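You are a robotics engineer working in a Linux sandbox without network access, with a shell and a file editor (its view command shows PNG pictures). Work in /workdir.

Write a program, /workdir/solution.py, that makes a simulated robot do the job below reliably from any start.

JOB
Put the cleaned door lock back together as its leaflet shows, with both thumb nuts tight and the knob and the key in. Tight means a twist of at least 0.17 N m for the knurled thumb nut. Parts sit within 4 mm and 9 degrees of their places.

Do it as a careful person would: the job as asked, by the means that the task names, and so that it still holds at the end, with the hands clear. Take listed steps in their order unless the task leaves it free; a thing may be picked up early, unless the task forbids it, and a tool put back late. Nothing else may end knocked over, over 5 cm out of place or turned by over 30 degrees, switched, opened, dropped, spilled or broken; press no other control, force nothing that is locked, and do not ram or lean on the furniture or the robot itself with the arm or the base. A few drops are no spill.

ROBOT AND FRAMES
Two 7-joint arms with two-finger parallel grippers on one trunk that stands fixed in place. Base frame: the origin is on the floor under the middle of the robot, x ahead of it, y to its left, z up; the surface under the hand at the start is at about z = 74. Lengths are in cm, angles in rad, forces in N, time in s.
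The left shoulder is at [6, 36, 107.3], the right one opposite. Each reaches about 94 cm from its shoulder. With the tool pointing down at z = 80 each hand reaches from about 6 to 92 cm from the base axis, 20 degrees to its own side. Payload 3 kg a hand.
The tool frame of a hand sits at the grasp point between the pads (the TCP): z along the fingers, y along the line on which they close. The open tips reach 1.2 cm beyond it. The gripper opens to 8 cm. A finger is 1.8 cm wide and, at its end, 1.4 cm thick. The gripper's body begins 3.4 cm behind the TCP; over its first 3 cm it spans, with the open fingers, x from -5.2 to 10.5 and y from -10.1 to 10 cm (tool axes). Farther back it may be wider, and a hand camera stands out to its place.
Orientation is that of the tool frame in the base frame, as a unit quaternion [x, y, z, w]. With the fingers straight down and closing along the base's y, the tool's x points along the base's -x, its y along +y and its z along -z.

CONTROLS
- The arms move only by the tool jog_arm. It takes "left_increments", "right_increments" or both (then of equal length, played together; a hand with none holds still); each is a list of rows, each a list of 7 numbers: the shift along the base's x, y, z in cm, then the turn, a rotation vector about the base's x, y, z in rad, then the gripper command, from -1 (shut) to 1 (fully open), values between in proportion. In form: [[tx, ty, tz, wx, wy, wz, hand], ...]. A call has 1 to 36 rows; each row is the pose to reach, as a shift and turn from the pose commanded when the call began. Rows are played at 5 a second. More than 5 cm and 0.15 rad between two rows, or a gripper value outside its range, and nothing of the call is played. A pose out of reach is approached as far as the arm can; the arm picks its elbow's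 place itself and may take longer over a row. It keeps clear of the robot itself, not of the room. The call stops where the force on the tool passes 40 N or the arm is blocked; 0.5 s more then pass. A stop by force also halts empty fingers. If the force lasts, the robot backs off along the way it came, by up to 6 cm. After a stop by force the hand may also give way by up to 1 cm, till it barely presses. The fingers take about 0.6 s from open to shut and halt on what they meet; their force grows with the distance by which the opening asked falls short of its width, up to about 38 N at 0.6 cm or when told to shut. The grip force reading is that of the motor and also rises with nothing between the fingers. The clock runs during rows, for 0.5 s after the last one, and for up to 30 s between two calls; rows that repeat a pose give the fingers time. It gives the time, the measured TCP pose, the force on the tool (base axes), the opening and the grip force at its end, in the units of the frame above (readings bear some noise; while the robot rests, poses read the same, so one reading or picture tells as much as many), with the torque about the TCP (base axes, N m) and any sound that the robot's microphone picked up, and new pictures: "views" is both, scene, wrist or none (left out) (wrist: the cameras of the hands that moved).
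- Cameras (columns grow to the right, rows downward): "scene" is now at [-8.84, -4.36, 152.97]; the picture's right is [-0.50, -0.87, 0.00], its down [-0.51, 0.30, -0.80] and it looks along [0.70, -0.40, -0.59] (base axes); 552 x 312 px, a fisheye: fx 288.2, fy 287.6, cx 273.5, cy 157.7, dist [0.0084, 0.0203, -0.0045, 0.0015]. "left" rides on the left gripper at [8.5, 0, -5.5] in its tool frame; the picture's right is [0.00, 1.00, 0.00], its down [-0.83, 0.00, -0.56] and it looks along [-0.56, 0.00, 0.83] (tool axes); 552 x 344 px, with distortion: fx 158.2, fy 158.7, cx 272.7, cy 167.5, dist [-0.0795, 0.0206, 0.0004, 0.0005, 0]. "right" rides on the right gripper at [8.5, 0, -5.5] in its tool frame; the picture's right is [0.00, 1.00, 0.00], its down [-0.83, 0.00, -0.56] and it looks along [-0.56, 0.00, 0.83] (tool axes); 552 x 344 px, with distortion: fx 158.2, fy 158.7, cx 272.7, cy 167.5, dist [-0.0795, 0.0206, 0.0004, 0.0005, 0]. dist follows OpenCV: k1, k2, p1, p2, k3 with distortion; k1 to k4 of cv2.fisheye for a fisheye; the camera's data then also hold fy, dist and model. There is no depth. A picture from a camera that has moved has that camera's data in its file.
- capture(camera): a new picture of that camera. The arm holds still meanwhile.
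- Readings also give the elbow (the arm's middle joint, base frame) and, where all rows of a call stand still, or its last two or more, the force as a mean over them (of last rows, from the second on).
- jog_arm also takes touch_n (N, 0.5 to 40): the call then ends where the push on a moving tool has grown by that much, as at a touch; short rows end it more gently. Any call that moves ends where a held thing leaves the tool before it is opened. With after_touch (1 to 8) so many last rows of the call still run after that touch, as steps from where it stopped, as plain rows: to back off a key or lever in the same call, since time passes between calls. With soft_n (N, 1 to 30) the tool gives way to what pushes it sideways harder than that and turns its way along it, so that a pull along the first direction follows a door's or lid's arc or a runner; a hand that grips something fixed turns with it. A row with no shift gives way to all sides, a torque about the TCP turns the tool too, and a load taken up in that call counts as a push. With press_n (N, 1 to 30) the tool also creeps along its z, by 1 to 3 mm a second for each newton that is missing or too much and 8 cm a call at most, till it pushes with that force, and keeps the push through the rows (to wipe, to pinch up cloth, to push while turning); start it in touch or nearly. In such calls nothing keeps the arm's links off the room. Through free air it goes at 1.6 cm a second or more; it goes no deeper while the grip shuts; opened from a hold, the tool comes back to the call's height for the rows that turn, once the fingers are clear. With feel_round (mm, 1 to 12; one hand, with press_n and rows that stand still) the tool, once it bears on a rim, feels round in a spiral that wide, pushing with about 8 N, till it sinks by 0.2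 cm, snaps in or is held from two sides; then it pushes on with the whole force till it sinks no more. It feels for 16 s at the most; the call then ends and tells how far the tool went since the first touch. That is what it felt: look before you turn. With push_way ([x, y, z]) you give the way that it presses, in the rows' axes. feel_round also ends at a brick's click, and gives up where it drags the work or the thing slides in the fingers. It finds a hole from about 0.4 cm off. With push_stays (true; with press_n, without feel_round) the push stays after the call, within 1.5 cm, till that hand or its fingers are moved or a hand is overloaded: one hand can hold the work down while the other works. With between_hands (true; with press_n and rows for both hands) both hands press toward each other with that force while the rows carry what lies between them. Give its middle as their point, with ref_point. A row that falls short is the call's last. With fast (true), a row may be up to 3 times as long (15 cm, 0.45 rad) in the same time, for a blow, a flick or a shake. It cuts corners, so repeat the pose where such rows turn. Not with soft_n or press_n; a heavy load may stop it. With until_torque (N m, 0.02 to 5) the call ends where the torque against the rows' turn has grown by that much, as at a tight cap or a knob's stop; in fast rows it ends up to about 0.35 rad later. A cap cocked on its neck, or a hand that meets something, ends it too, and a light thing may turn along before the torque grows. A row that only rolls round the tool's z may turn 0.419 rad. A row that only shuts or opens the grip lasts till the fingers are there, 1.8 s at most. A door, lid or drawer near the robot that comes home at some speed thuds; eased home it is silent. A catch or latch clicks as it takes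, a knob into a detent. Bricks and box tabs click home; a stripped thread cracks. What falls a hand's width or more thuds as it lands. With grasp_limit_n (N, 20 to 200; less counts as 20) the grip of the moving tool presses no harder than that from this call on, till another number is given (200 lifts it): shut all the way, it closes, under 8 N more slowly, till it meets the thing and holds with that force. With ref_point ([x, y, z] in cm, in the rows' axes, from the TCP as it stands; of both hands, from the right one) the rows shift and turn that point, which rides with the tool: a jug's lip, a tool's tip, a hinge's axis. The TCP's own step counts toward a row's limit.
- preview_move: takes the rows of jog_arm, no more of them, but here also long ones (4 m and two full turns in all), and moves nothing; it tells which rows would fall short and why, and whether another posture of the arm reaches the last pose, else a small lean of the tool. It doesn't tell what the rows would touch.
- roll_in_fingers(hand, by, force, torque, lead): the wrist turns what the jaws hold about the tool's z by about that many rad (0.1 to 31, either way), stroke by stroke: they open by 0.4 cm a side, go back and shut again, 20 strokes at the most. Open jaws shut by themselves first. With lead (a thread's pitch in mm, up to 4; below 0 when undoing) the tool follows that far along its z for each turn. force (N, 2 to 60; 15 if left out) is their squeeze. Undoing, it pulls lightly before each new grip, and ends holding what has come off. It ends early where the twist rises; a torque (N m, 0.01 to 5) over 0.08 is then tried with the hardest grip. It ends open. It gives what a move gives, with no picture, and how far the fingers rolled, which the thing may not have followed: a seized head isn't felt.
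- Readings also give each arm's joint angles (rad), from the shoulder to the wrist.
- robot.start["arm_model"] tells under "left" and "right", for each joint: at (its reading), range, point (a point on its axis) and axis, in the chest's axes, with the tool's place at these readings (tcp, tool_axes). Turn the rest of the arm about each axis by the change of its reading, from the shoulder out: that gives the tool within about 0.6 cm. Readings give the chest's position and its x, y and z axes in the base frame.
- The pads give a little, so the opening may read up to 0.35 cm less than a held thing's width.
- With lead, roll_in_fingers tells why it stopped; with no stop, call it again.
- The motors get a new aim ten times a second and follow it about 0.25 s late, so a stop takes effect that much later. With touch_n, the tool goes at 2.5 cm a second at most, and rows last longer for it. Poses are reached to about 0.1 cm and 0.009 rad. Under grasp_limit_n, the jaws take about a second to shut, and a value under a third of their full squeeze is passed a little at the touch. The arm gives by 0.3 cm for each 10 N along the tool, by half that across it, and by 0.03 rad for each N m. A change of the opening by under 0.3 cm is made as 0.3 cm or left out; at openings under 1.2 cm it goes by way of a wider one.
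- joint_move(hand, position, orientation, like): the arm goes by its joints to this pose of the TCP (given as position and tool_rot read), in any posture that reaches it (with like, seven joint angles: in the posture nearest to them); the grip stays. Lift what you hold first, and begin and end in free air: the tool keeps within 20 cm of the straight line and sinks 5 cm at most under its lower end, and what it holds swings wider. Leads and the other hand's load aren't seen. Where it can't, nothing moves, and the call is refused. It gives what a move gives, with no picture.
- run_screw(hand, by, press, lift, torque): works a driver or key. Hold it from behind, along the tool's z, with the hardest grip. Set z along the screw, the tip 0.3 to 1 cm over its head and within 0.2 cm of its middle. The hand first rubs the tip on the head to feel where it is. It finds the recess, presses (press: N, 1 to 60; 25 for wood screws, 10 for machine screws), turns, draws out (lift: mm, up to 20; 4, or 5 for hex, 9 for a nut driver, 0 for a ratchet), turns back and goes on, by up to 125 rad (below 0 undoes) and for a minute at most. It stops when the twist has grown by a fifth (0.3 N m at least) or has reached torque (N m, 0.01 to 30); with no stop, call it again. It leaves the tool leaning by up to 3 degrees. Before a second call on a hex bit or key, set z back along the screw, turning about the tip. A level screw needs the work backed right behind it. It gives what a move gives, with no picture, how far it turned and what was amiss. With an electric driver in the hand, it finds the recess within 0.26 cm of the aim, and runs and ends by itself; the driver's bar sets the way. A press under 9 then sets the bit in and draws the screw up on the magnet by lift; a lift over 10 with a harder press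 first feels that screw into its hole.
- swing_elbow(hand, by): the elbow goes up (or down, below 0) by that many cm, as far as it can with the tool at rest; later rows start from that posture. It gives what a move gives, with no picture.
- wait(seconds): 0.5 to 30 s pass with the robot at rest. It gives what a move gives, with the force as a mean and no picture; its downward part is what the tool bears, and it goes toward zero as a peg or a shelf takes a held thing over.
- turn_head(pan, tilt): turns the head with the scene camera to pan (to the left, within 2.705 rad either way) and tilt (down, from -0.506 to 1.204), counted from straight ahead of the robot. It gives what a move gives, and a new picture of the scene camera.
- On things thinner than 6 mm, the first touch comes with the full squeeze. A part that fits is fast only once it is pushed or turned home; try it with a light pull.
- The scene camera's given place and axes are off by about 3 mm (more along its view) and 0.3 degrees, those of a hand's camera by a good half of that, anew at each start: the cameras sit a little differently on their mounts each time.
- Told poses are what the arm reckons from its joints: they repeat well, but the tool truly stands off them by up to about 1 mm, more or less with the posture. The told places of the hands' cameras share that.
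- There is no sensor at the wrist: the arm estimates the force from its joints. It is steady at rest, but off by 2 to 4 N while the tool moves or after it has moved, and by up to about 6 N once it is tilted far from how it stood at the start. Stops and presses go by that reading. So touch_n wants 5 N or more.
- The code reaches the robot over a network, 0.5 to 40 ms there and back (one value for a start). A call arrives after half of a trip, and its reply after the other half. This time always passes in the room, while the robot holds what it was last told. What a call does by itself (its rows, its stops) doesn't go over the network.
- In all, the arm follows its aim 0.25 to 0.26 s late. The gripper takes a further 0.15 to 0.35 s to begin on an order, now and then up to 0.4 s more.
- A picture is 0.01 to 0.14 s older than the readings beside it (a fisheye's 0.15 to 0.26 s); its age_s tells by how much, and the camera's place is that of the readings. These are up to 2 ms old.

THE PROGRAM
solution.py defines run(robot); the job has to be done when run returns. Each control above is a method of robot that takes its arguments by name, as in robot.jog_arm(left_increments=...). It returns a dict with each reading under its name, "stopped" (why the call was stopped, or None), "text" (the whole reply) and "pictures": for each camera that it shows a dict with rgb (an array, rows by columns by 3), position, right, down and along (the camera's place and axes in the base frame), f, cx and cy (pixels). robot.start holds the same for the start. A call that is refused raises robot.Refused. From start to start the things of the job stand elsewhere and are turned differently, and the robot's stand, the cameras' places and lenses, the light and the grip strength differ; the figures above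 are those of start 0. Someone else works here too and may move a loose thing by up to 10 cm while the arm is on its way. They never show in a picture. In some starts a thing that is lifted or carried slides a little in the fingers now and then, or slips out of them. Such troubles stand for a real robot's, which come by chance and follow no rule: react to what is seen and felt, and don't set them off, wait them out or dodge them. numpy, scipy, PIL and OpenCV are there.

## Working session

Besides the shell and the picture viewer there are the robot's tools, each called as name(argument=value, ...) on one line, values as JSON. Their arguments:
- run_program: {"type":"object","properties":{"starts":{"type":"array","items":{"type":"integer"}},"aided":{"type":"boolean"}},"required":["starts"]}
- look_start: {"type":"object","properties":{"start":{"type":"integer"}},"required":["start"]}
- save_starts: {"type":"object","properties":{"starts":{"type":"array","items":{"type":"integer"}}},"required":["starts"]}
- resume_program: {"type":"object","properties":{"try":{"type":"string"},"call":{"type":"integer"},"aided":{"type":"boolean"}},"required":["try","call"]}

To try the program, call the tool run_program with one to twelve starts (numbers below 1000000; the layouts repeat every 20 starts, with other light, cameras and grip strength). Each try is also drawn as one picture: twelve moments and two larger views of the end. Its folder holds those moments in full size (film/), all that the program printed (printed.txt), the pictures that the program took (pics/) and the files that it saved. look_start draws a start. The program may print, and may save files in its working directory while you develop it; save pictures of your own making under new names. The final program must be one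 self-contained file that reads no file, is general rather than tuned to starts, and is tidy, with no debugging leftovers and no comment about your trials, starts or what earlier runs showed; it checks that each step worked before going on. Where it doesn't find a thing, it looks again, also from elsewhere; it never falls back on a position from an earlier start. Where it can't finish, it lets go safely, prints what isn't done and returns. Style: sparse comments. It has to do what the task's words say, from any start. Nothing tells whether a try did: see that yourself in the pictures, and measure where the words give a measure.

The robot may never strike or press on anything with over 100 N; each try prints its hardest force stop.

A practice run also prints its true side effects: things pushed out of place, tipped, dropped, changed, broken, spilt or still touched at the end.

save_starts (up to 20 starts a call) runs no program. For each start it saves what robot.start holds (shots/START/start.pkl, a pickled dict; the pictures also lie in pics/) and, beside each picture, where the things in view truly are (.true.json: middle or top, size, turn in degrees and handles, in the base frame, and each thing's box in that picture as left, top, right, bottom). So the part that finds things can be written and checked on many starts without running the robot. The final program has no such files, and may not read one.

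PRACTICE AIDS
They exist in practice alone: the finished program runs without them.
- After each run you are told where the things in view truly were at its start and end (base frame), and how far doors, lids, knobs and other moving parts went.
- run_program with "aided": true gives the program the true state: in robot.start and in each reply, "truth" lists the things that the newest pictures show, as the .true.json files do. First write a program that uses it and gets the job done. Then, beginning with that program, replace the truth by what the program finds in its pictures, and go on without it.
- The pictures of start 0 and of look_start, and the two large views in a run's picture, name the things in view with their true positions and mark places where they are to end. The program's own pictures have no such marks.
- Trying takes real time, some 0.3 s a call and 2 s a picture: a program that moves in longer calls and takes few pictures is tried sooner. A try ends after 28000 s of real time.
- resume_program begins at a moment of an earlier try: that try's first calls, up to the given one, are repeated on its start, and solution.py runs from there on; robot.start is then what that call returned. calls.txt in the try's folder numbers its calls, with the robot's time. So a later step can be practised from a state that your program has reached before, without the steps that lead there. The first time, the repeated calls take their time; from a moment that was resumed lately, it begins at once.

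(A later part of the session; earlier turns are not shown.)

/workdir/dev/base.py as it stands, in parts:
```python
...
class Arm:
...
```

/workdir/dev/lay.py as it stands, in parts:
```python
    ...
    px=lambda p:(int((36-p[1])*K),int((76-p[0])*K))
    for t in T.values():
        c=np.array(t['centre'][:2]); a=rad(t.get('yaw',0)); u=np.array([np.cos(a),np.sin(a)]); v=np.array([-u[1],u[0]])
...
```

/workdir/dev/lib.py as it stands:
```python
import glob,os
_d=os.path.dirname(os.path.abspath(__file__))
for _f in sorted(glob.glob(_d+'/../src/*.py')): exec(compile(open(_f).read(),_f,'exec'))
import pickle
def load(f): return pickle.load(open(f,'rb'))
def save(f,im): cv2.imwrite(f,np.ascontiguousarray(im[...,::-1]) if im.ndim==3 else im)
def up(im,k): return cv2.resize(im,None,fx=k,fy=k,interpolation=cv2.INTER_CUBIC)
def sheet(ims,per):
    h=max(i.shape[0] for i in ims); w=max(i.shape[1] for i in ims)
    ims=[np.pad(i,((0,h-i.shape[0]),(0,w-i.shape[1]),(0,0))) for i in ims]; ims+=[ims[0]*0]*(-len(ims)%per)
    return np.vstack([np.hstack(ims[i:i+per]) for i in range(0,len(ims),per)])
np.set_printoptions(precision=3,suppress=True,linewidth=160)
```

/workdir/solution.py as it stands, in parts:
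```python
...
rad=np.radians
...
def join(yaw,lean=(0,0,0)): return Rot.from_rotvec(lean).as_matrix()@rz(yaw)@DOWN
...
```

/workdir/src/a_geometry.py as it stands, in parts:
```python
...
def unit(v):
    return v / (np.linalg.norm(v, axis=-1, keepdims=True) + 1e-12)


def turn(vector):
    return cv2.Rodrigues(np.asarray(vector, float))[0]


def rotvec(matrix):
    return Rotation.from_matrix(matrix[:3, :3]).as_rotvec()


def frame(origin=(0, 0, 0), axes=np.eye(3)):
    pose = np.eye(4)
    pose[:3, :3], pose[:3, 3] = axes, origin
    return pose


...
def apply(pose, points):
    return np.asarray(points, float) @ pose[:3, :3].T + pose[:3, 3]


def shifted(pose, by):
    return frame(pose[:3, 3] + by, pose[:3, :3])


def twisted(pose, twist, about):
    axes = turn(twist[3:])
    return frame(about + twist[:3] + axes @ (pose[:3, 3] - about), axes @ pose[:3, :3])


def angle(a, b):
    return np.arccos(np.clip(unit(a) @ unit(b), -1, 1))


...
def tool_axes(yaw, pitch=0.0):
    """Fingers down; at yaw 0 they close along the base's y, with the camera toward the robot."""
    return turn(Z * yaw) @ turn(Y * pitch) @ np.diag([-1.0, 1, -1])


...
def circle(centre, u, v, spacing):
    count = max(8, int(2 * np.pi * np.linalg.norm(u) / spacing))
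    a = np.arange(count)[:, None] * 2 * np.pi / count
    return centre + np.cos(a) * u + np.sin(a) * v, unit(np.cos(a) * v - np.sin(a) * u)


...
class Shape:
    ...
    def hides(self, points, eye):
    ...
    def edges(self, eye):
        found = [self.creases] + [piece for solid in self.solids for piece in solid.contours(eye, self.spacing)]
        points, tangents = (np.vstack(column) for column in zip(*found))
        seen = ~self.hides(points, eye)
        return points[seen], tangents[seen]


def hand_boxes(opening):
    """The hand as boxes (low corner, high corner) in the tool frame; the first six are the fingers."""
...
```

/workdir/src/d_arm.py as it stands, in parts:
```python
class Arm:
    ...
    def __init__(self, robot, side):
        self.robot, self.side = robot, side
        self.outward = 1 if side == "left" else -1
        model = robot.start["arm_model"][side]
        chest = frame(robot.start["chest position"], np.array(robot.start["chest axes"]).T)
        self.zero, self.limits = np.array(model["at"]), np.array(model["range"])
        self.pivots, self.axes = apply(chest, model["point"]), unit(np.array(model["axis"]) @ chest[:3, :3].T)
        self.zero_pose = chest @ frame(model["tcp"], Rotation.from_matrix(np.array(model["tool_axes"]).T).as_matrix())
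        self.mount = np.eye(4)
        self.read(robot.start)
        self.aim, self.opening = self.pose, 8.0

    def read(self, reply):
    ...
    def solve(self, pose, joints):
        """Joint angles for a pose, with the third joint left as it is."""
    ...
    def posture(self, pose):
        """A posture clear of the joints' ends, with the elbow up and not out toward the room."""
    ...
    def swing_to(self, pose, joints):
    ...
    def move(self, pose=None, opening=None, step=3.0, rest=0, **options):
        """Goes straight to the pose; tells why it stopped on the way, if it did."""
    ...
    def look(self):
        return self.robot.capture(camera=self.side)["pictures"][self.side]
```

```bash
cd /workdir && sed -i "s/    for t in T.values():/    for t in T.values():\n        if 'size' not in t: print(s,t); continue/" dev/lay.py && python dev/lay.py | head -5
```

```text
1 {'name': 'teal t-shirt', 'centre': [59.3, 36.3, 77.9], 'corners': [[68.9, 36.6, 79.0], [61.3, 47.9, 74.8], [48.4, 39.4, 74.6], [61.9, 27.2, 78.9]], 'top_z': 84.1, 'own_corners': [[62.0, 32.1, 74.5], [58.3, 36.1, 74.5], [62.1, 47.7, 74.5], [62.9, 39.3, 74.5]], 'lies_open': 0.16, 'neck': [61.4, 39.5, 80.2], 'box': [336, 40, 453, 166]}
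4 {'name': 'teal t-shirt', 'centre': [59.3, 36.3, 77.9], 'corners': [[68.9, 36.6, 79.0], [61.3, 47.9, 74.8], [48.4, 39.4, 74.6], [61.9, 27.2, 78.9]], 'top_z': 84.1, 'own_corners': [[62.0, 32.1, 74.5], [58.3, 36.1, 74.5], [62.1, 47.7, 74.5], [62.9, 39.3, 74.5]], 'lies_open': 0.16, 'neck': [61.4, 39.5, 80.2], 'box': [302, 28, 400, 142]}
7 {'name': 'teal t-shirt', 'centre': [59.3, 36.3, 77.9], 'corners': [[68.9, 36.6, 79.0], [61.3, 47.9, 74.8], [48.4, 39.4, 74.6], [61.9, 27.2, 78.9]], 'top_z': 84.1, 'own_corners': [[62.0, 32.1, 74.5], [58.3, 36.1, 74.5], [62.1, 47.7, 74.5], [62.9, 39.3, 74.5]], 'lies_open': 0.16, 'neck': [61.4, 39.5, 80.2], 'box': [288, 35, 404, 168]}
8 {'name': 'teal t-shirt', 'centre': [59.3, 36.3, 77.9], 'corners': [[68.9, 36.6, 79.0], [61.3, 47.9, 74.8], [48.4, 39.4, 74.6], [61.9, 27.2, 78.9]], 'top_z': 84.1, 'own_corners': [[62.0, 32.1, 74.5], [58.3, 36.1, 74.5], [62.1, 47.8, 74.5], [62.9, 39.3, 74.5]], 'lies_open': 0.16, 'neck': [61.4, 39.5, 80.2], 'box': [333, 36, 427, 146]}
10 {'name': 'teal t-shirt', 'centre': [54.3, 36.3, 77.9], 'corners': [[63.9, 36.6, 79.0], [56.3, 47.9, 74.8], [43.4, 39.4, 74.6], [56.9, 27.2, 78.9]], 'top_z': 84.1, 'own_corners': [[57.0, 32.1, 74.5], [53.3, 36.1, 74.5], [57.1, 47.7, 74.5], [57.9, 39.3, 74.5]], 'lies_open': 0.16, 'neck': [56.4, 39.5, 80.2], 'box': [345, -93, 494, 91]}
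```

View /workdir/tmp/a.png

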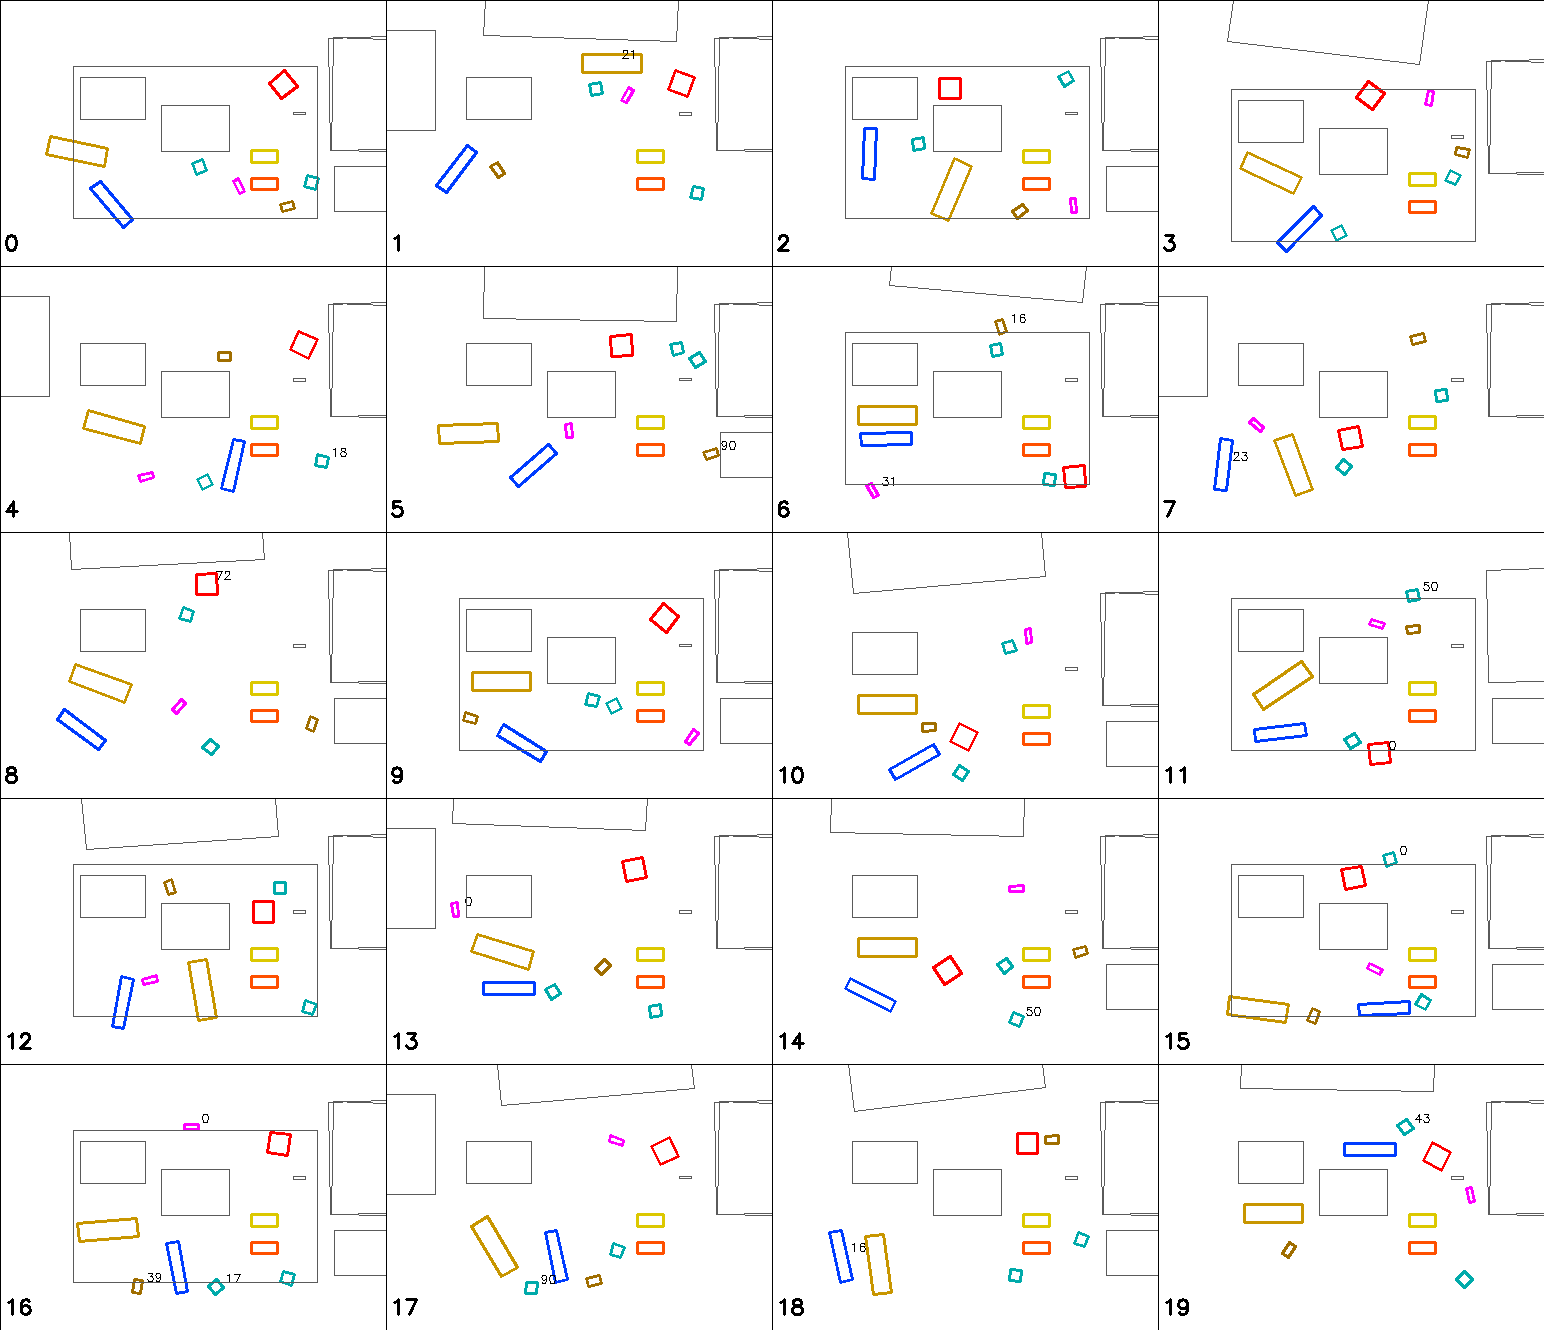

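```bash
cd /workdir && cat > src/c_vision.py <<'E'


class View:
    """A picture from a hand's camera, with the state of that hand."""

    def __init__(self, picture, arm):
        self.arm, self.tool, self.hand = arm, arm.pose, hand_boxes(arm.width)
        self.rgb, self.lens = picture["rgb"], picture["dist"]
        self.focal, self.middle = np.array([picture["f"], picture["fy"]]), np.array([picture["cx"], picture["cy"]])
        axes = Rotation.from_matrix(np.c_[picture["right"], picture["down"], picture["along"]]).as_matrix()
        self.told = frame(picture["position"], axes)

    @property
    def pose(self):
        return self.told @ self.arm.mount

    @property
    def eye(self):
        return self.pose[:3, 3]

    def project(self, points):
        local = apply(inv(self.pose), points)
        x, y = (np.clip(local[..., i] / np.maximum(local[..., 2], 1e-3), -3, 3) for i in (0, 1))
        k1, k2, p1, p2, k3 = self.lens
        square = x * x + y * y
        scale = 1 + square * (k1 + square * (k2 + square * k3))
        return self.middle + self.focal * np.stack([x * scale + 2 * p1 * x * y + p2 * (square + 2 * x * x),
                                                    y * scale + 2 * p2 * x * y + p1 * (square + 2 * y * y)], -1)

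    def frames(self, pixels):
        return np.all((pixels > 3) & (pixels < [self.rgb.shape[1] - 4, 0.8 * self.rgb.shape[0]]), -1)

    def behind_fingers(self, points):
        start = apply(inv(self.tool), points)[:, None]
        rays = apply(inv(self.tool), self.eye) - start + 1e-9
        a, b = (self.hand[:6, 0] - 0.1 - start) / rays, (self.hand[:6, 1] + 0.1 - start) / rays
        return np.any(np.maximum(np.minimum(a, b).max(2), 0) < np.maximum(a, b).min(2), 1)

    @cached_property
    def features(self):
        red, green, blue = np.sqrt(cv2.GaussianBlur(self.rgb.astype(np.float32), (0, 0), 0.5) / 255 + 0.02).T
        return np.ascontiguousarray(np.array([(red + green + blue) / 3, 1.5 * (red - green), 1.5 * (green - blue)]).T)

    def outline(self, shape, pose, others):
        """The points of a shape's edges that this view should show, and the normals to them in the picture."""
        points, tangents = shape.edges(apply(inv(pose), self.eye))
        placed = apply(pose, points)
        pixels = self.project(placed)
        along = self.project(apply(pose, points + 0.01 * tangents)) - pixels
        seen = self.frames(pixels) & (np.linalg.norm(along, axis=1) > 0.02) & ~self.behind_fingers(placed)
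        for other, at in others:
            seen[seen] = ~other.hides(apply(inv(at), placed[seen]), apply(inv(at), self.eye))
        return points[seen], unit(along[seen])[:, ::-1] * [-1, 1]

    def nearest_edges(self, pixels, normals, reach):
        """How far along each normal the picture has an edge, and how strong it is, from 0 to 1."""
        steps = np.arange(-reach - 1, reach + 1.01, 0.5)
        spots = pixels[:, None] + steps[:, None] * normals[:, None]
        profile = sum(sample(self.features, spots + side * normals[:, None, ::-1] * [-1, 1], cv2.INTER_CUBIC)
                      for side in (-1, 0, 1)) / 3
        slope = np.linalg.norm(profile[:, 2:] - profile[:, :-2], axis=2)
        before, at, after, steps = slope[:, :-2], slope[:, 1:-1], slope[:, 2:], steps[2:-2]
        merit = ((at >= before) & (at >= after)) * np.minimum(at, 0.08) ** 0.7 * np.exp(-1.4 * (steps / reach) ** 2)
        best = np.arange(len(pixels)), merit.argmax(1)
        offset = steps[best[1]] + 0.25 * (before - after)[best] / np.minimum((before - 2 * at + after)[best], -1e-6)
        found = merit[best] > 0
        return offset * found, np.clip((at[best] - 0.008) / 0.04, 0, 1) * found


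def sample(image, pixels, interpolation=cv2.INTER_LINEAR):
    flat = pixels.reshape(-1, 2).astype(np.float32)
    rows = np.resize(flat, (len(flat) // 1000 + 1, 1000, 2))
    values = cv2.remap(image, rows, None, interpolation, borderMode=cv2.BORDER_REPLICATE)
    return values.reshape(-1, *image.shape[2:])[:len(flat)].reshape(pixels.shape[:-1] + image.shape[2:])


FREE = np.array([3, 3, 3, 1, 1, 1.0])
UPRIGHT = np.array([3, 3, 3, 1e-5, 1e-5, 1])
LEVEL = np.array([3, 3, 1e-5, 1e-5, 1e-5, 1])
MOUNT_PLAY = np.array([0.2, 0.2, 0.2, 0.004, 0.004, 0.004])


def fit(shape, pose, views, play=FREE, axes=np.eye(3), others=(), reaches=(4, 3, 2, 1.5, 1.5), calibrate=None):
    """Moves a shape till its edges lie on those in the views; returns its pose and the share of edges that do.

    play is the doubt in the pose, as shifts along and turns about axes. calibrate is an arm whose camera is fitted too.
    """
    basis = np.kron(np.eye(2), axes)
    doubt = np.r_[play, MOUNT_PLAY] if calibrate else play
    gone, support = np.zeros(len(doubt)), 0.0
    for reach in reaches:
        matches = []
        for view in views:
            points, normals = view.outline(shape, pose, others)
            if len(points):
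                pixels = view.project(apply(pose, points))
                offsets, strength = view.nearest_edges(pixels, normals, reach)
                matches.append((view, points, normals, pixels + offsets[:, None] * normals, strength))
        if not matches:
            return pose, 0.0
        for _ in range(3):
            centre, rows, errors = apply(pose, shape.centre), [], []
            for view, points, normals, targets, _ in matches:
                placed = apply(pose, points)
                pixels = view.project(placed)
                slope = np.sum((view.project(placed + 0.01 * np.eye(3)[:, None]) - pixels) * normals, 2).T / 0.01
                row = np.c_[slope, np.cross(placed - centre, slope)] @ basis
                if calibrate:
                    own = np.c_[slope, np.cross(placed - view.eye, slope)] @ np.kron(np.eye(2), view.pose[:3, :3])
                    row = np.c_[row, -own]
                rows.append(row * doubt)
                errors.append(np.sum((targets - pixels) * normals, 1))
            rows, errors = np.vstack(rows), np.concatenate(errors)
            strength = np.concatenate([match[4] for match in matches])
            weighted = rows.T * strength ** 2 / (1 + (4 * errors / reach) ** 2)
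            step = np.linalg.solve(weighted @ rows + np.eye(len(doubt)), weighted @ errors - gone)
            gone += step
            pose = twisted(pose, basis @ (step * doubt)[:6], centre)
            if calibrate:
                calibrate.mount = calibrate.mount @ twisted(np.eye(4), (step * doubt)[6:], np.zeros(3))
        support = float(np.mean(strength * np.exp(-(errors / 0.7) ** 2)))
    return pose, support
E
python - <<'E'
import re
s=open('/workdir/src/d_arm.py').read()
s=s.replace('''        return self.robot.capture(camera=self.side)["pictures"][self.side]''','''        return View(self.robot.capture(camera=self.side)["pictures"][self.side], self)''')
open('/workdir/src/d_arm.py','w').write(s)
E
cat > dev/build.py <<'E'
# usage: build.py [extra dev files appended]
import sys,glob
src=''.join(open(f).read() for f in sorted(glob.glob('/workdir/src/*.py')))
for f in sys.argv[1:]: src+='\n\n'+open(f).read()
open('/workdir/solution.py','w').write(src); compile(src,'s','exec'); print(src.count('\n'),'lines')
E
cat >> dev/lib.py <<'E'
class FakeArm:
    def __init__(s,side='right'): s.mount=np.eye(4); s.side=side
def view_of(rec,arm):
    arm.pose=rec['pose'] if 'pose' in rec else frame(rec['p'],rec['R']); arm.width=rec['w']
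    v=View(rec['pic'],arm); v.truth=rec.get('truth'); return v
def overlay(v,items,half=(45,35),k=4,others=(),at=None):
    """items: [(shape,pose)]"""
    m=np.round(v.project(apply(items[0][1],items[0][0].centre) if at is None else at)); m=np.clip(m,0,[551,343])
    im=up(cv2.getRectSubPix(v.rgb,(2*half[0],2*half[1]),(m[0]+.5,m[1]+.5)),k); im=(255*(im/255.)**.75).astype(np.uint8)
    for (shape,pose),c in zip(items,[(255,0,0),(0,255,255),(255,0,255),(0,255,0)]*5):
        pts,_=v.outline(shape,pose,[o for o in list(others)+list(items) if o[1] is not pose])
        for p in v.project(apply(pose,pts))[::2]:
            cv2.circle(im,tuple(np.int32(((p-m-.5+np.array(half))*k-.5+k/2-k/2)*16)),9,c,-1,cv2.LINE_AA,4)
    return im
def show(pose):
    z=pose[:3,2]; return f"{pose[:3,3]} yaw {np.degrees(np.arctan2(pose[1,0],pose[0,0])):.1f} tilt {np.degrees(angle(z,Z)):.1f}"
E
cat > dev/t_fit.py <<'E'
import sys,time; sys.path.insert(0,'dev')
from lib import *
A=FakeArm(); D='runs/005_start0/'
V=lambda *n:[view_of(load(D+x+'.pkl'),A) for x in n]
vs=V(*[f'case_{i}' for i in range(7)],'case_o2','case_o3')
print(vs[0].told, load(D+'case_0.pkl')['pic']['right'])
t=time.time()
P,s=fit(CASE,frame([48,-6.5,74.9],turn(-Z*np.pi/2)),vs,play=LEVEL,reaches=(6,5,4,3,2,1.5,1.5),calibrate=A)
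print(show(P),s,time.time()-t); c=inv(vs[0].tool)@vs[0].told; print(c[:3,:3]@A.mount[:3,3],c[:3,:3]@rotvec(A.mount))
ims=[]
for n,sh,p,yaw,k in [('dead',DEAD_BOLT,(31.6,11.7,74.9),-140,4),('latch',LATCH,(43.1,19.2,74.9),78,4),('fol',FOLLOWER,(31.1,-26.5,74.9),13,4),('lev1',LEVER,(42,-21.5,75.9),-90,3),('spring',SPRING,(35.5,-16,74.9),-153,3),('nut',NUT,(39.7,-7.3,74.9),0,3),('cover',COVER,(54.5,11.5,75.9),-90,4),('key',KEY,(51.2,-29.1,74.9),-90,4),('knob',KNOB,(57.6,-25.6,74.9),-141,2)]:
    vs=V(*[f'{n}_{i}' for i in range(k)]); t=time.time()
    Q,s=fit(sh,frame(p,turn(Z*rad(yaw))),vs,others=[(HOLDERS,P)]); print(n,show(Q),round(s,2),round(time.time()-t,2))
    ims+=[overlay(v,[(sh,Q)],half=(64,40),k=3,others=[(HOLDERS,P)]) for v in vs[:2]]
ims+=[overlay(v,[(HOLDERS,P)],half=(64,40),k=3) for v in V('key_0','key_1')]
save('tmp/a.png',sheet(ims,4))
E
python dev/t_fit.py
```

```text
[[-0.001  0.827  0.562 48.13 ]
 [ 1.     0.001  0.001 -6.44 ]
 [ 0.     0.562 -0.827 85.96 ]
 [ 0.     0.     0.     1.   ]] [-0.001  1.     0.   ]
[48.072 -6.449 74.9  ] yaw -89.9 tilt 0.0 0.4838654629771229 0.8525552749633789
[-0.288  0.063  0.224] [ 0.002  0.002 -0.002]
dead [31.698 11.695 74.881] yaw -140.1 tilt 0.4 0.6 0.08
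latch [43.198 19.345 74.877] yaw 77.9 tilt 0.2 0.62 0.11
fol [ 31.203 -26.468  74.879] yaw 14.2 tilt 0.7 0.54 0.06
lev1 [ 42.093 -21.48   75.862] yaw -90.2 tilt 1.3 0.62 0.05
spring [ 35.532 -15.821  74.84 ] yaw -153.8 tilt 12.3 0.35 0.03
nut [39.875 -7.196 74.797] yaw -12.2 tilt 5.8 0.5 0.03
cover [54.577 11.589 75.825] yaw -89.9 tilt 0.3 0.56 0.1
key [ 51.228 -28.944  74.908] yaw -91.1 tilt 5.8 0.44 0.07
knob [ 57.676 -25.516  74.893] yaw -143.2 tilt 1.6 0.51 0.06
```

View /workdir/tmp/a.png

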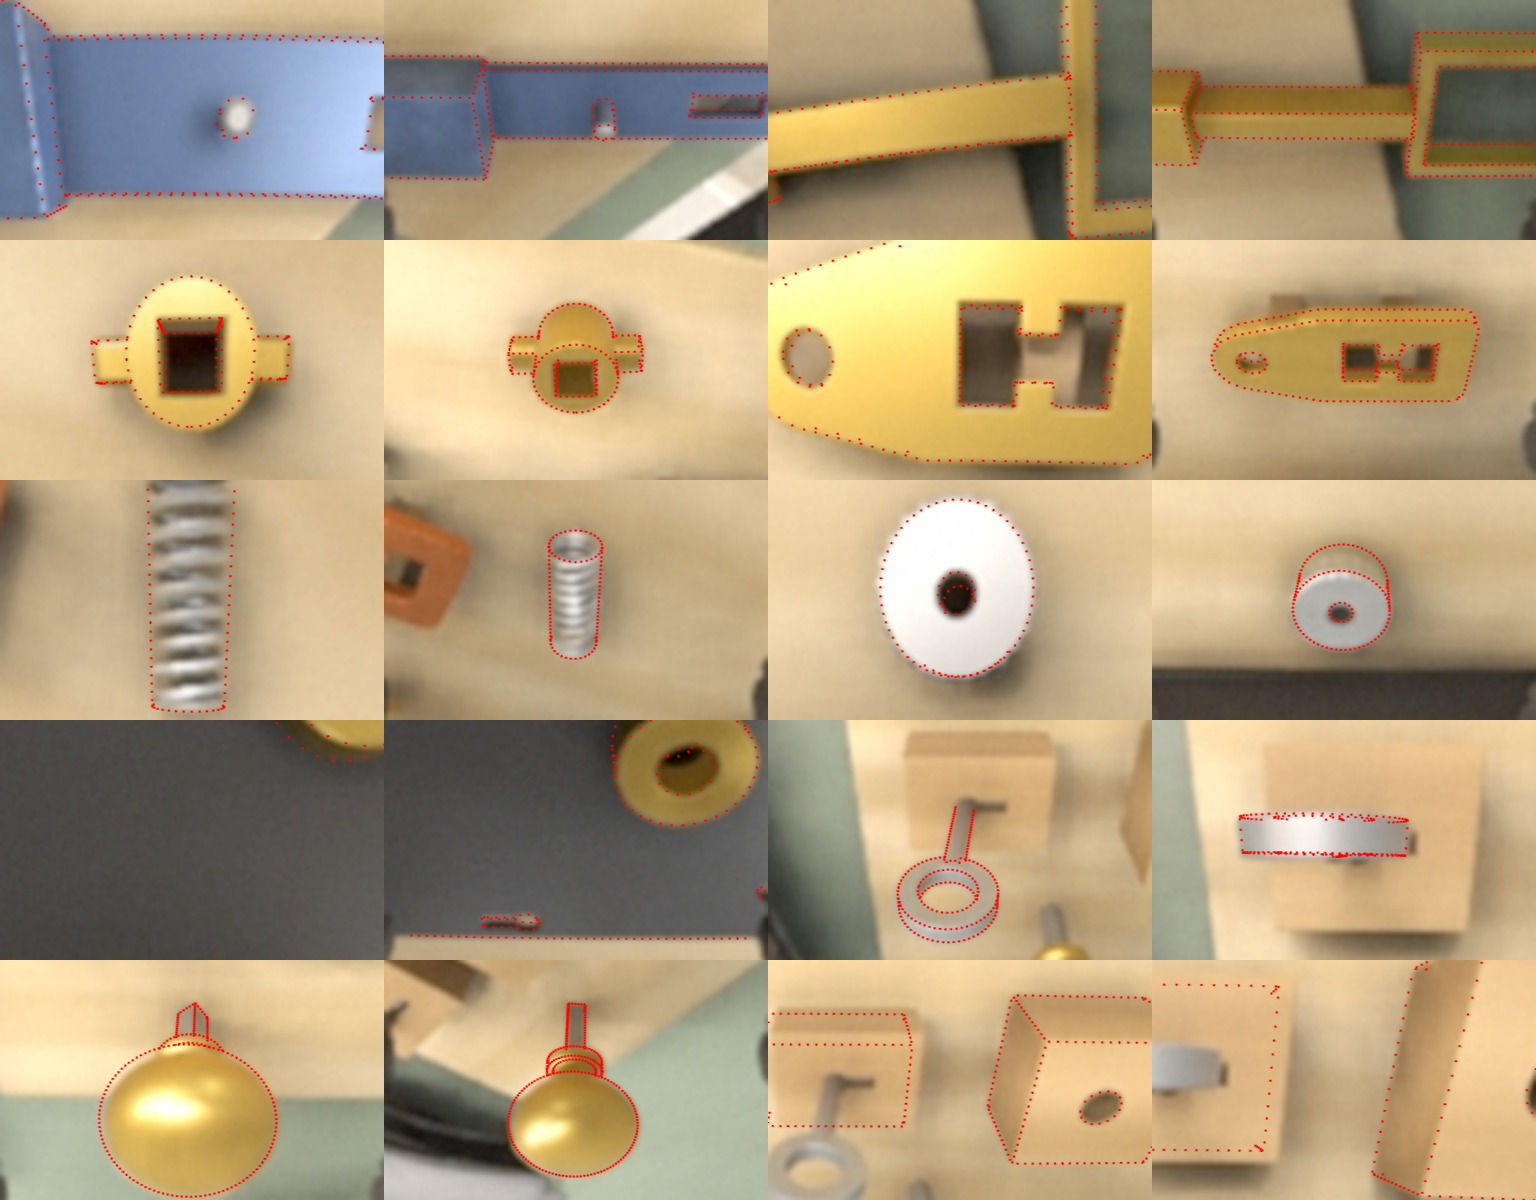

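```bash
cd /workdir && cat > dev/p_collect.py <<'E'
import pickle,time
CAMERA=np.array([8.5,0,-5.5])
def run(robot):
    L,A=Arm(robot,'left'),Arm(robot,'right')
    things={}
    def snap(arm,name):
        o=robot.capture(camera=arm.side)
        for t in o.get('truth') or []:
            if 'size' in t: things[(t['name'],round(t['centre'][0]/2),round(t['centre'][1]/2))]=t
        pic=dict(o['pictures'][arm.side])
        recs[name]=dict(pic=pic,truth=o.get('truth'),pose=arm.pose,w=arm.width,joints=arm.joints)
    recs={}
    def swing(arm,pose):
        q=arm.posture(pose)
        if q is None: print('no posture',pose[:3,3]); return False
        t=time.time()
        try: arm.swing_to(pose,q)
        except Trouble as e: print('TROUBLE',e); return False
        print(arm.side,'swing',pose[:3,3].round(1),'err',(arm.pose[:3,3]-pose[:3,3]).round(2),rotvec(arm.pose@inv(pose)).round(3),'dq',(arm.joints-q).round(2))
        return True
    def cam(x,y,z,yaw,pitch=0):
        R=tool_axes(rad(yaw),rad(pitch)); return frame(np.array([x,y,z])-R@CAMERA,R)
    def rise(arm,z):
        if arm.aim[2,3]<z-.1: arm.move(shifted(arm.aim,Z*(z-arm.aim[2,3])),step=4.5)
    def go(arm,pose):
        q=arm.posture(pose)
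        if q is None: return False
        if np.abs(q-arm.joints)[6]>2.2 or np.abs(q-arm.joints)[:6].max()>0.9:
            rise(arm,92); top=shifted(pose,Z*max(0,92-pose[2,3]))
            if not swing(arm,top): return False
        r=arm.move(pose,step=4.5,rest=1)
        if r: print('move',r,pose[:3,3])
        return True
    rise(L,100); rise(A,100)
    swing(L,frame([33,34,120],tool_axes(0)))
    swing(A,cam(40,-6.5,106,0,-15)); snap(A,'over')
    for i,(x,y) in enumerate([(28,-24),(28,-6.5),(28,13),(46,13),(46,-6.5),(46,-26)]):
        go(A,cam(x,y,97,0)); snap(A,f'survey{i}')
    C=np.array([t['centre'] for t in things.values() if t['name']=='black lock case'][0])
    def calib(arm):
        s=arm.outward
        for i,(dx,dy,yaw) in enumerate([(-5,-5,0),(-5,5,0),(0,-5,90),(5,-4,180),(5,4,180),(0,5,-70)] if s<0 else [(-5,5,0),(-5,-5,0),(0,5,-90),(0,-5,90),(5,0,180),(3,4,-130)]):
            if go(arm,cam(C[0]+dx,C[1]+dy,89.2,yaw)): snap(arm,f'cal{arm.side}{i}')
            else: print('no cal',arm.side,i)
        p=frame([C[0]-4.8,C[1],84],tool_axes(0)); go(arm,p)
        arm.move(shifted(p,-Z*4.6),opening=0,rest=3)
        r=arm.move(shifted(p,-Z*6),step=0.1,touch_n=5); print('touch',arm.side,r,arm.pose[:3,3],arm.force,arm.width)
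        recs['touch'+arm.side]=arm.pose
        arm.move(p,opening=8,rest=2)
    calib(A)
    def ok(pose):
        pts=apply(pose,[[x,y,z] for b in hand_boxes(8) for x in b[:,0] for y in b[:,1] for z in b[:,2]])
        return np.all(pts[:,0]<C[0]+15.5+0.5*(pts[:,2]-74)) and A.posture(pose) is not None
    names={'brass latch bolt':'latch','brass follower':'follower','coil spring':'spring','blued dead bolt':'dead','brass lever':'brass','black lock cover':'cover','brass door knob':'knob','old door key':'key','knurled thumb nut':'nut'}
    todo=[t for t in things.values() if t['name'] in names]
    todo.sort(key=lambda t:np.arctan2(t['centre'][1]-C[1],t['centre'][0]-C[0]))
    rng=np.random.default_rng(0)
    for k,t in enumerate(todo):
        P=np.array(t['centre'][:2])+rng.normal(0,.4,2)
        for j,a0 in enumerate((80,180,-80)):
            for da,yaw,r in sorted(itertools.product((0,25,-25,50,-50),(0,45,-45,90,-75,180),(8.5,5)),key=lambda c:abs(c[0])+abs(c[1])*.5+(c[2]<6)*40):
                a=a0+da
                if np.cos(rad(a+180-yaw))<-0.25: continue
                pose=cam(P[0]+r*np.cos(rad(a)),P[1]+r*np.sin(rad(a)),89.2,yaw)
                if ok(pose) and go(A,pose): snap(A,f"{names[t['name']]}_{k}_{j}"); recs[f"{names[t['name']]}_{k}_{j}"]['thing']=t; break
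            else: print('no view',t['name'],a0)
    rise(A,95); swing(A,frame([40,-52,105],tool_axes(0)))
    swing(L,cam(43,-1.5,98,0)); calib(L)
    p=L.aim
    for d in ([.02,0,0],[.05,0,0],[.05,.03,0],[.15,.03,0],[.15,.03,-.05]):
        L.move(shifted(p,d),rest=1); print('small',d,(L.pose[:3,3]-p[:3,3]).round(3))
    recs['things']=list(things.values())
    pickle.dump(recs,open('data.pkl','wb'))
E
python dev/build.py dev/p_collect.py
```

```text
584 lines
```

run_program(starts=[26], aided=true)

```text
start 26: the program ran to its end; ended at 144 s after 124 calls; force stops 0; side effects: none; picture: runs/007_start26/film.png
truly, at the start (base frame, cm): brass latch bolt middle [43.5, 10.9, 75.7], turned -90.0 degrees; brass follower middle [62.8, -13.8, 75.0], turned 107.0 degrees; blued dead bolt middle [38.4, 11.2, 75.7], turned -88.0 degrees; brass lever middle [42.0, -21.5, 76.1], turned -90.0 degrees; copper lever middle [36.0, -21.5, 76.1], turned -90.0 degrees; black lock cover middle [54.5, 11.5, 76.6], turned -90.0 degrees; brass door knob middle [30.2, -29.8, 78.1], turned 4.0 degrees; old door key middle [51.2, -29.1, 78.3], turned -90.0 degrees; knurled thumb nut middle [57.8, -12.8, 75.5], turned -169.0 degrees; knurled thumb nut middle [29.6, -24.3, 75.5], turned 172.0 degrees; teal t-shirt middle [59.3, 36.3, 77.9], its own corners (two of the hem, then the upper outer ends) [[62.0, 32.1, 74.5], [58.3, 36.1, 74.5], [62.1, 47.7, 74.5], [62.9, 39.3, 74.5]], the middle of its top edge [61.4, 39.5, 80.2], 16% lying open; white wash basket middle [58.5, 37.5, 77.7], turned -90.0 degrees; folded grey t-shirt middle [55.6, -46.3, 77.1], turned -89.0 degrees; folded grey t-shirt middle [55.4, -47.1, 75.0], turned -91.0 degrees; black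 lock case middle [48.0, -6.5, 76.4], turned -90.0 degrees; pale plywood board middle [45.0, -6.5, 75.9], turned -90.0 degrees
truly, at the end (base frame, cm): brass latch bolt middle [43.5, 10.9, 75.7], turned -90.0 degrees; brass follower middle [62.8, -13.8, 75.0], turned 107.0 degrees; coil spring middle [27.2, 14.1, 75.0], turned 30.0 degrees; blued dead bolt middle [38.4, 11.2, 75.7], turned -88.0 degrees; brass lever middle [42.0, -21.5, 76.1], turned -90.0 degrees; copper lever middle [36.0, -21.5, 76.1], turned -90.0 degrees; black lock cover middle [54.5, 11.5, 76.6], turned -90.0 degrees; brass door knob middle [30.2, -29.8, 78.1], turned 4.0 degrees; old door key middle [51.2, -29.1, 78.3], turned -90.0 degrees; knurled thumb nut middle [57.8, -12.8, 75.5], turned -169.0 degrees; knurled thumb nut middle [29.6, -24.3, 75.5], turned 172.0 degrees; black lock case middle [48.0, -6.5, 76.4], turned -90.0 degrees; pale plywood board middle [45.0, -6.5, 75.9], turned -90.0 degrees; scrap tray middle [34.9, -43.3, 75.1], turned -90.0 degrees; folded grey t-shirt middle [55.6, -46.3, 77.1], turned -89.0 degrees; folded grey t-shirt middle [55.4, -47.1, 75.0], turned -91.0 degrees
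left swing [ 33.  34. 120.] err [-0.06  0.04 -0.05] [-0.002 -0.006  0.002] dq [ 0.   -0.   -0.    0.   -0.   -0.01  0.  ]
right swing [ 49.6  -6.5 102.9] err [ 0.05  0.03 -0.05] [-0.002  0.003 -0.   ] dq [-0.03  0.    0.03 -0.    0.01  0.   -0.01]
right swing [50.9 -9.5 92. ] err [ 0.   -0.04 -0.02] [-0.     0.003 -0.001] dq [-0.02  0.    0.02 -0.   -0.    0.    0.  ]
touch right stopped in row 13 (right hand): the force on the tool changed by as much as was asked; the commanded pose now lies on the row's line, as far along as the tool got [43.18 -6.45 78.49] [ 0.8 -2.1  0. ] 0.0
right swing [ 51.8 -13.   92. ] err [-0.02  0.08  0.02] [-0.004 -0.002  0.004] dq [-0.02  0.    0.02 -0.   -0.01  0.    0.  ]
right swing [ 55.5 -22.2  92. ] err [0.03 0.02 0.04] [ 0.002 -0.     0.004] dq [-0.05  0.    0.05 -0.   -0.01  0.    0.  ]
right swing [63.5 19.8 92. ] err [0.03 0.03 0.02] [0.002 0.    0.   ] dq [ 0.03  0.01 -0.07 -0.01  0.07  0.   -0.02]
right swing [53.6 11.4 92. ] err [ 0.03 -0.01 -0.02] [0.002 0.    0.002] dq [-0.  0.  0.  0.  0. -0. -0.]
right swing [ 40. -52. 105.] err [ 0.    0.01 -0.02] [0.002 0.    0.002] dq [ 0.  0. -0. -0. -0. -0. -0.]
left swing [51.5 -1.5 92.5] err [ 0.01  0.02 -0.03] [ 0.    -0.004  0.002] dq [-0.02 -0.    0.03  0.   -0.01 -0.    0.01]
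no posture [48. -3. 92.]
no cal left 3
touch left stopped in row 12 (left hand): the force on the tool changed by as much as was asked; the commanded pose now lies on the row's line, as far along as the tool got [43.17 -6.48 78.53] [-0.2  1.5  2.7] 0.0
small [0.02, 0, 0] [ 0.   -0.04  0.01]
small [0.05, 0, 0] [ 0.11  0.01 -0.01]
small [0.05, 0.03, 0] [ 0.11  0.   -0.01]
small [0.15, 0.03, 0] [ 0.22  0.04 -0.02]
small [0.15, 0.03, -0.05] [ 0.21  0.04 -0.02]
```

```bash
cd /workdir && cat > dev/v2.py <<'E'
import sys; sys.path.insert(0,'dev')
from lib import *
d=load(sys.argv[1]+'/data.pkl'); print([k for k in d])
save('tmp/a.png',sheet([d[k]['pic']['rgb'] for k in sys.argv[2:]],3))
E
python dev/v2.py runs/007_start26 over survey0 survey1 survey2 survey3 survey4 survey5 calright0 calright2 calright3 calright5 calleft5; head -30 runs/007_start26/calls.txt | cut -c1-150
```

```text
['over', 'survey0', 'survey1', 'survey2', 'survey3', 'survey4', 'survey5', 'calright0', 'calright1', 'calright2', 'calright3', 'calright4', 'calright5', 'touchright', 'nut_0_0', 'nut_0_1', 'nut_0_2', 'knob_1_0', 'knob_1_1', 'knob_1_2', 'brass_2_0', 'brass_2_1', 'brass_2_2', 'key_3_0', 'key_3_1', 'key_3_2', 'nut_4_0', 'nut_4_1', 'nut_4_2', 'follower_5_0', 'follower_5_1', 'follower_5_2', 'cover_6_0', 'cover_6_1', 'cover_6_2', 'latch_7_0', 'latch_7_1', 'latch_7_2', 'dead_8_0', 'dead_8_1', 'dead_8_2', 'spring_9_0', 'spring_9_1', 'spring_9_2', 'calleft0', 'calleft1', 'calleft2', 'calleft4', 'calleft5', 'touchleft', 'things']
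1 2.4 s joint_move
2 4.4 s joint_move
3 4.4 s capture
4 6.4 s jog_arm
5 6.4 s capture
6 8.0 s jog_arm
7 8.0 s capture
8 9.7 s jog_arm
9 9.7 s capture
10 11.4 s jog_arm
11 11.5 s capture
12 13.2 s jog_arm
13 13.2 s capture
14 15.1 s jog_arm
15 15.1 s capture
16 16.7 s jog_arm
17 16.7 s capture
18 18.0 s jog_arm
19 18.1 s capture
20 21.6 s jog_arm
21 21.6 s capture
22 25.3 s jog_arm
23 25.3 s capture
24 26.5 s jog_arm
25 26.5 s capture
26 27.4 s jog_arm
27 33.6 s joint_move
28 34.8 s jog_arm
29 34.8 s capture
30 37.7 s jog_arm
```

View /workdir/tmp/a.png

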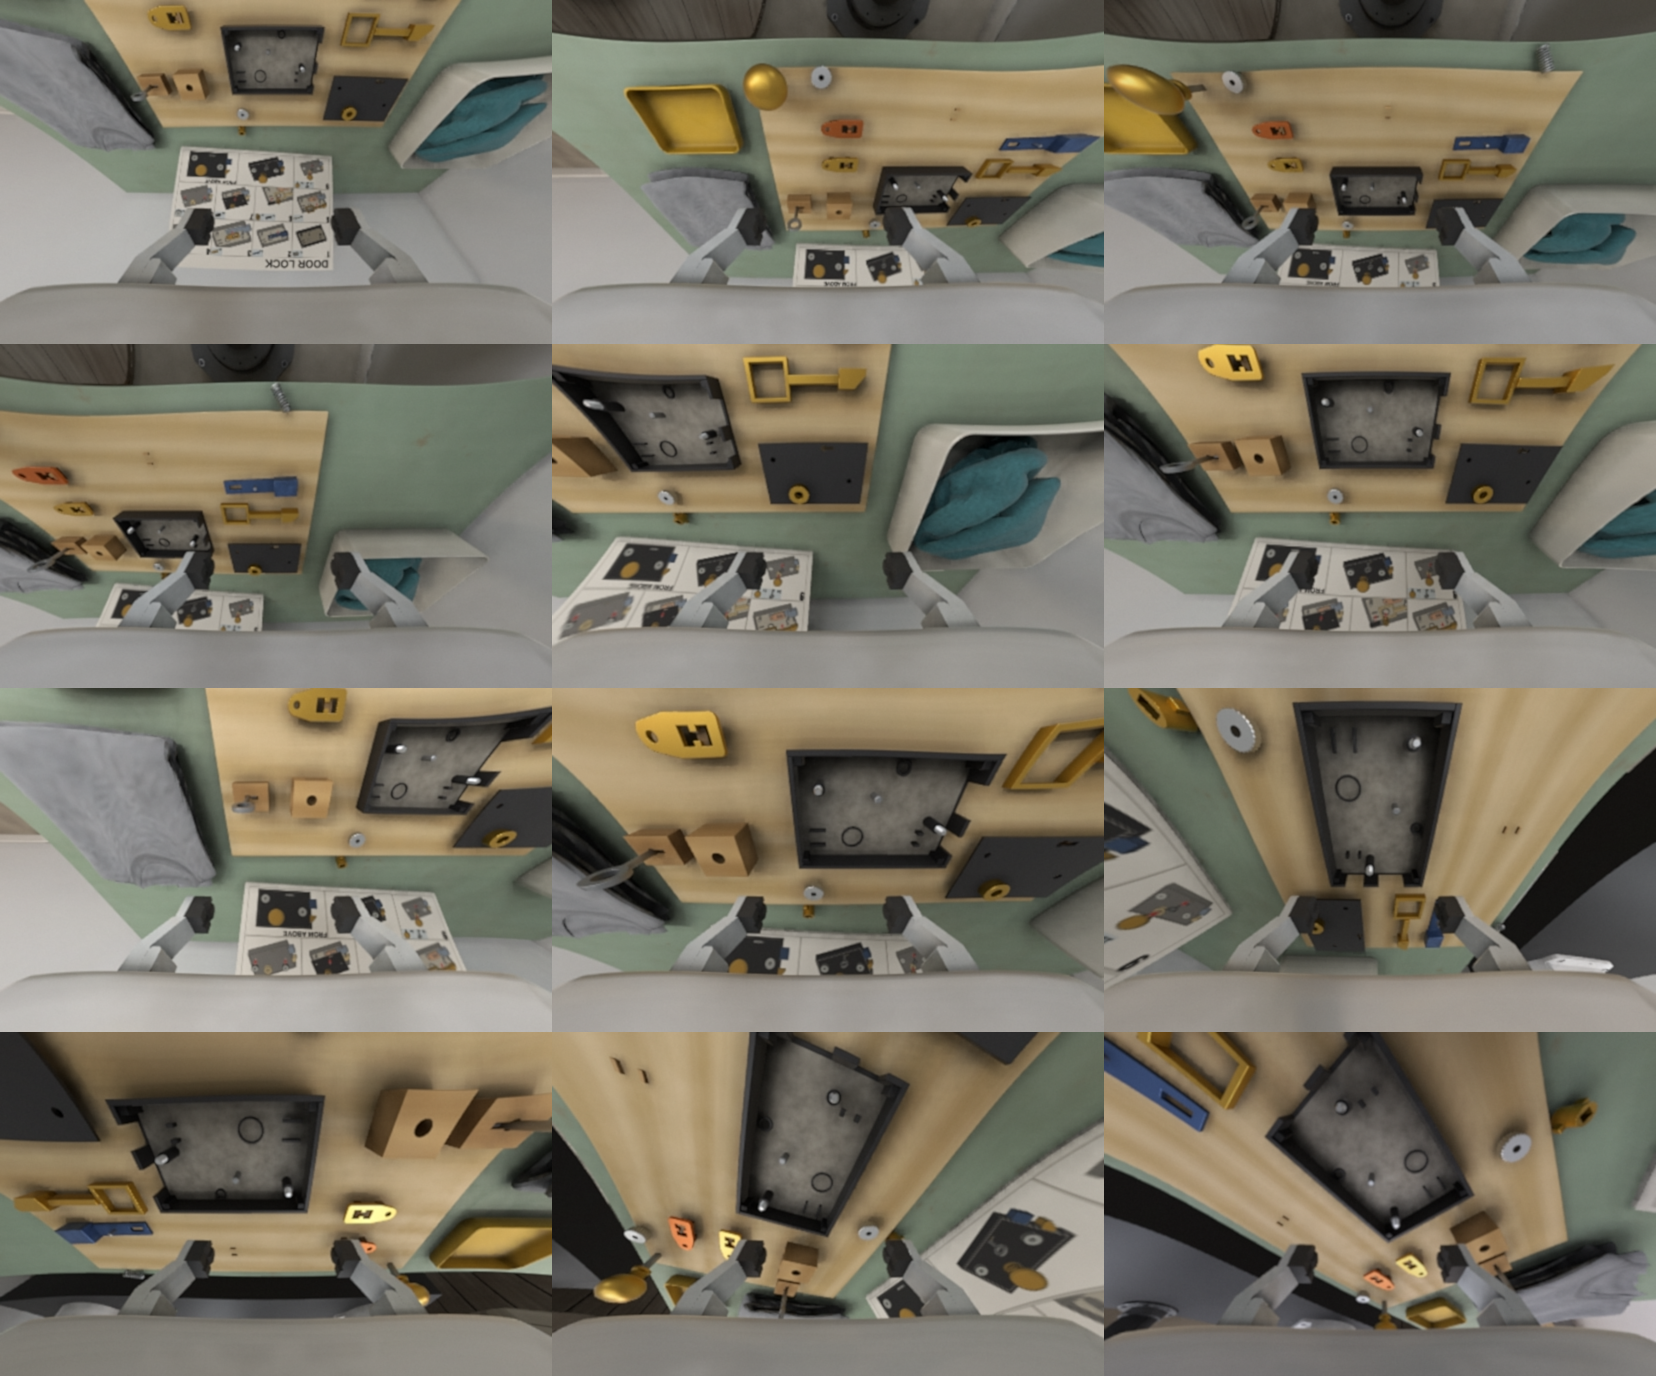

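```bash
cd /workdir && sed -i "s/cam(40,-6.5,106,0,-15)/cam(40,-6.5,106,0,15)/; /print(arm.side,'swing'/d; s/(0,-5,90),(5,0,180),(3,4,-130)/(0,-5,60),(5,0,180),(3,4,-130)/; s/print('touch',arm.side,r,/print('touch',arm.side,/; /print('small'/s/; print.*//" dev/p_collect.py && sed -i "/for d in (\[.02/,+1d" dev/p_collect.py && python dev/build.py dev/p_collect.py
```

```text
581 lines
```

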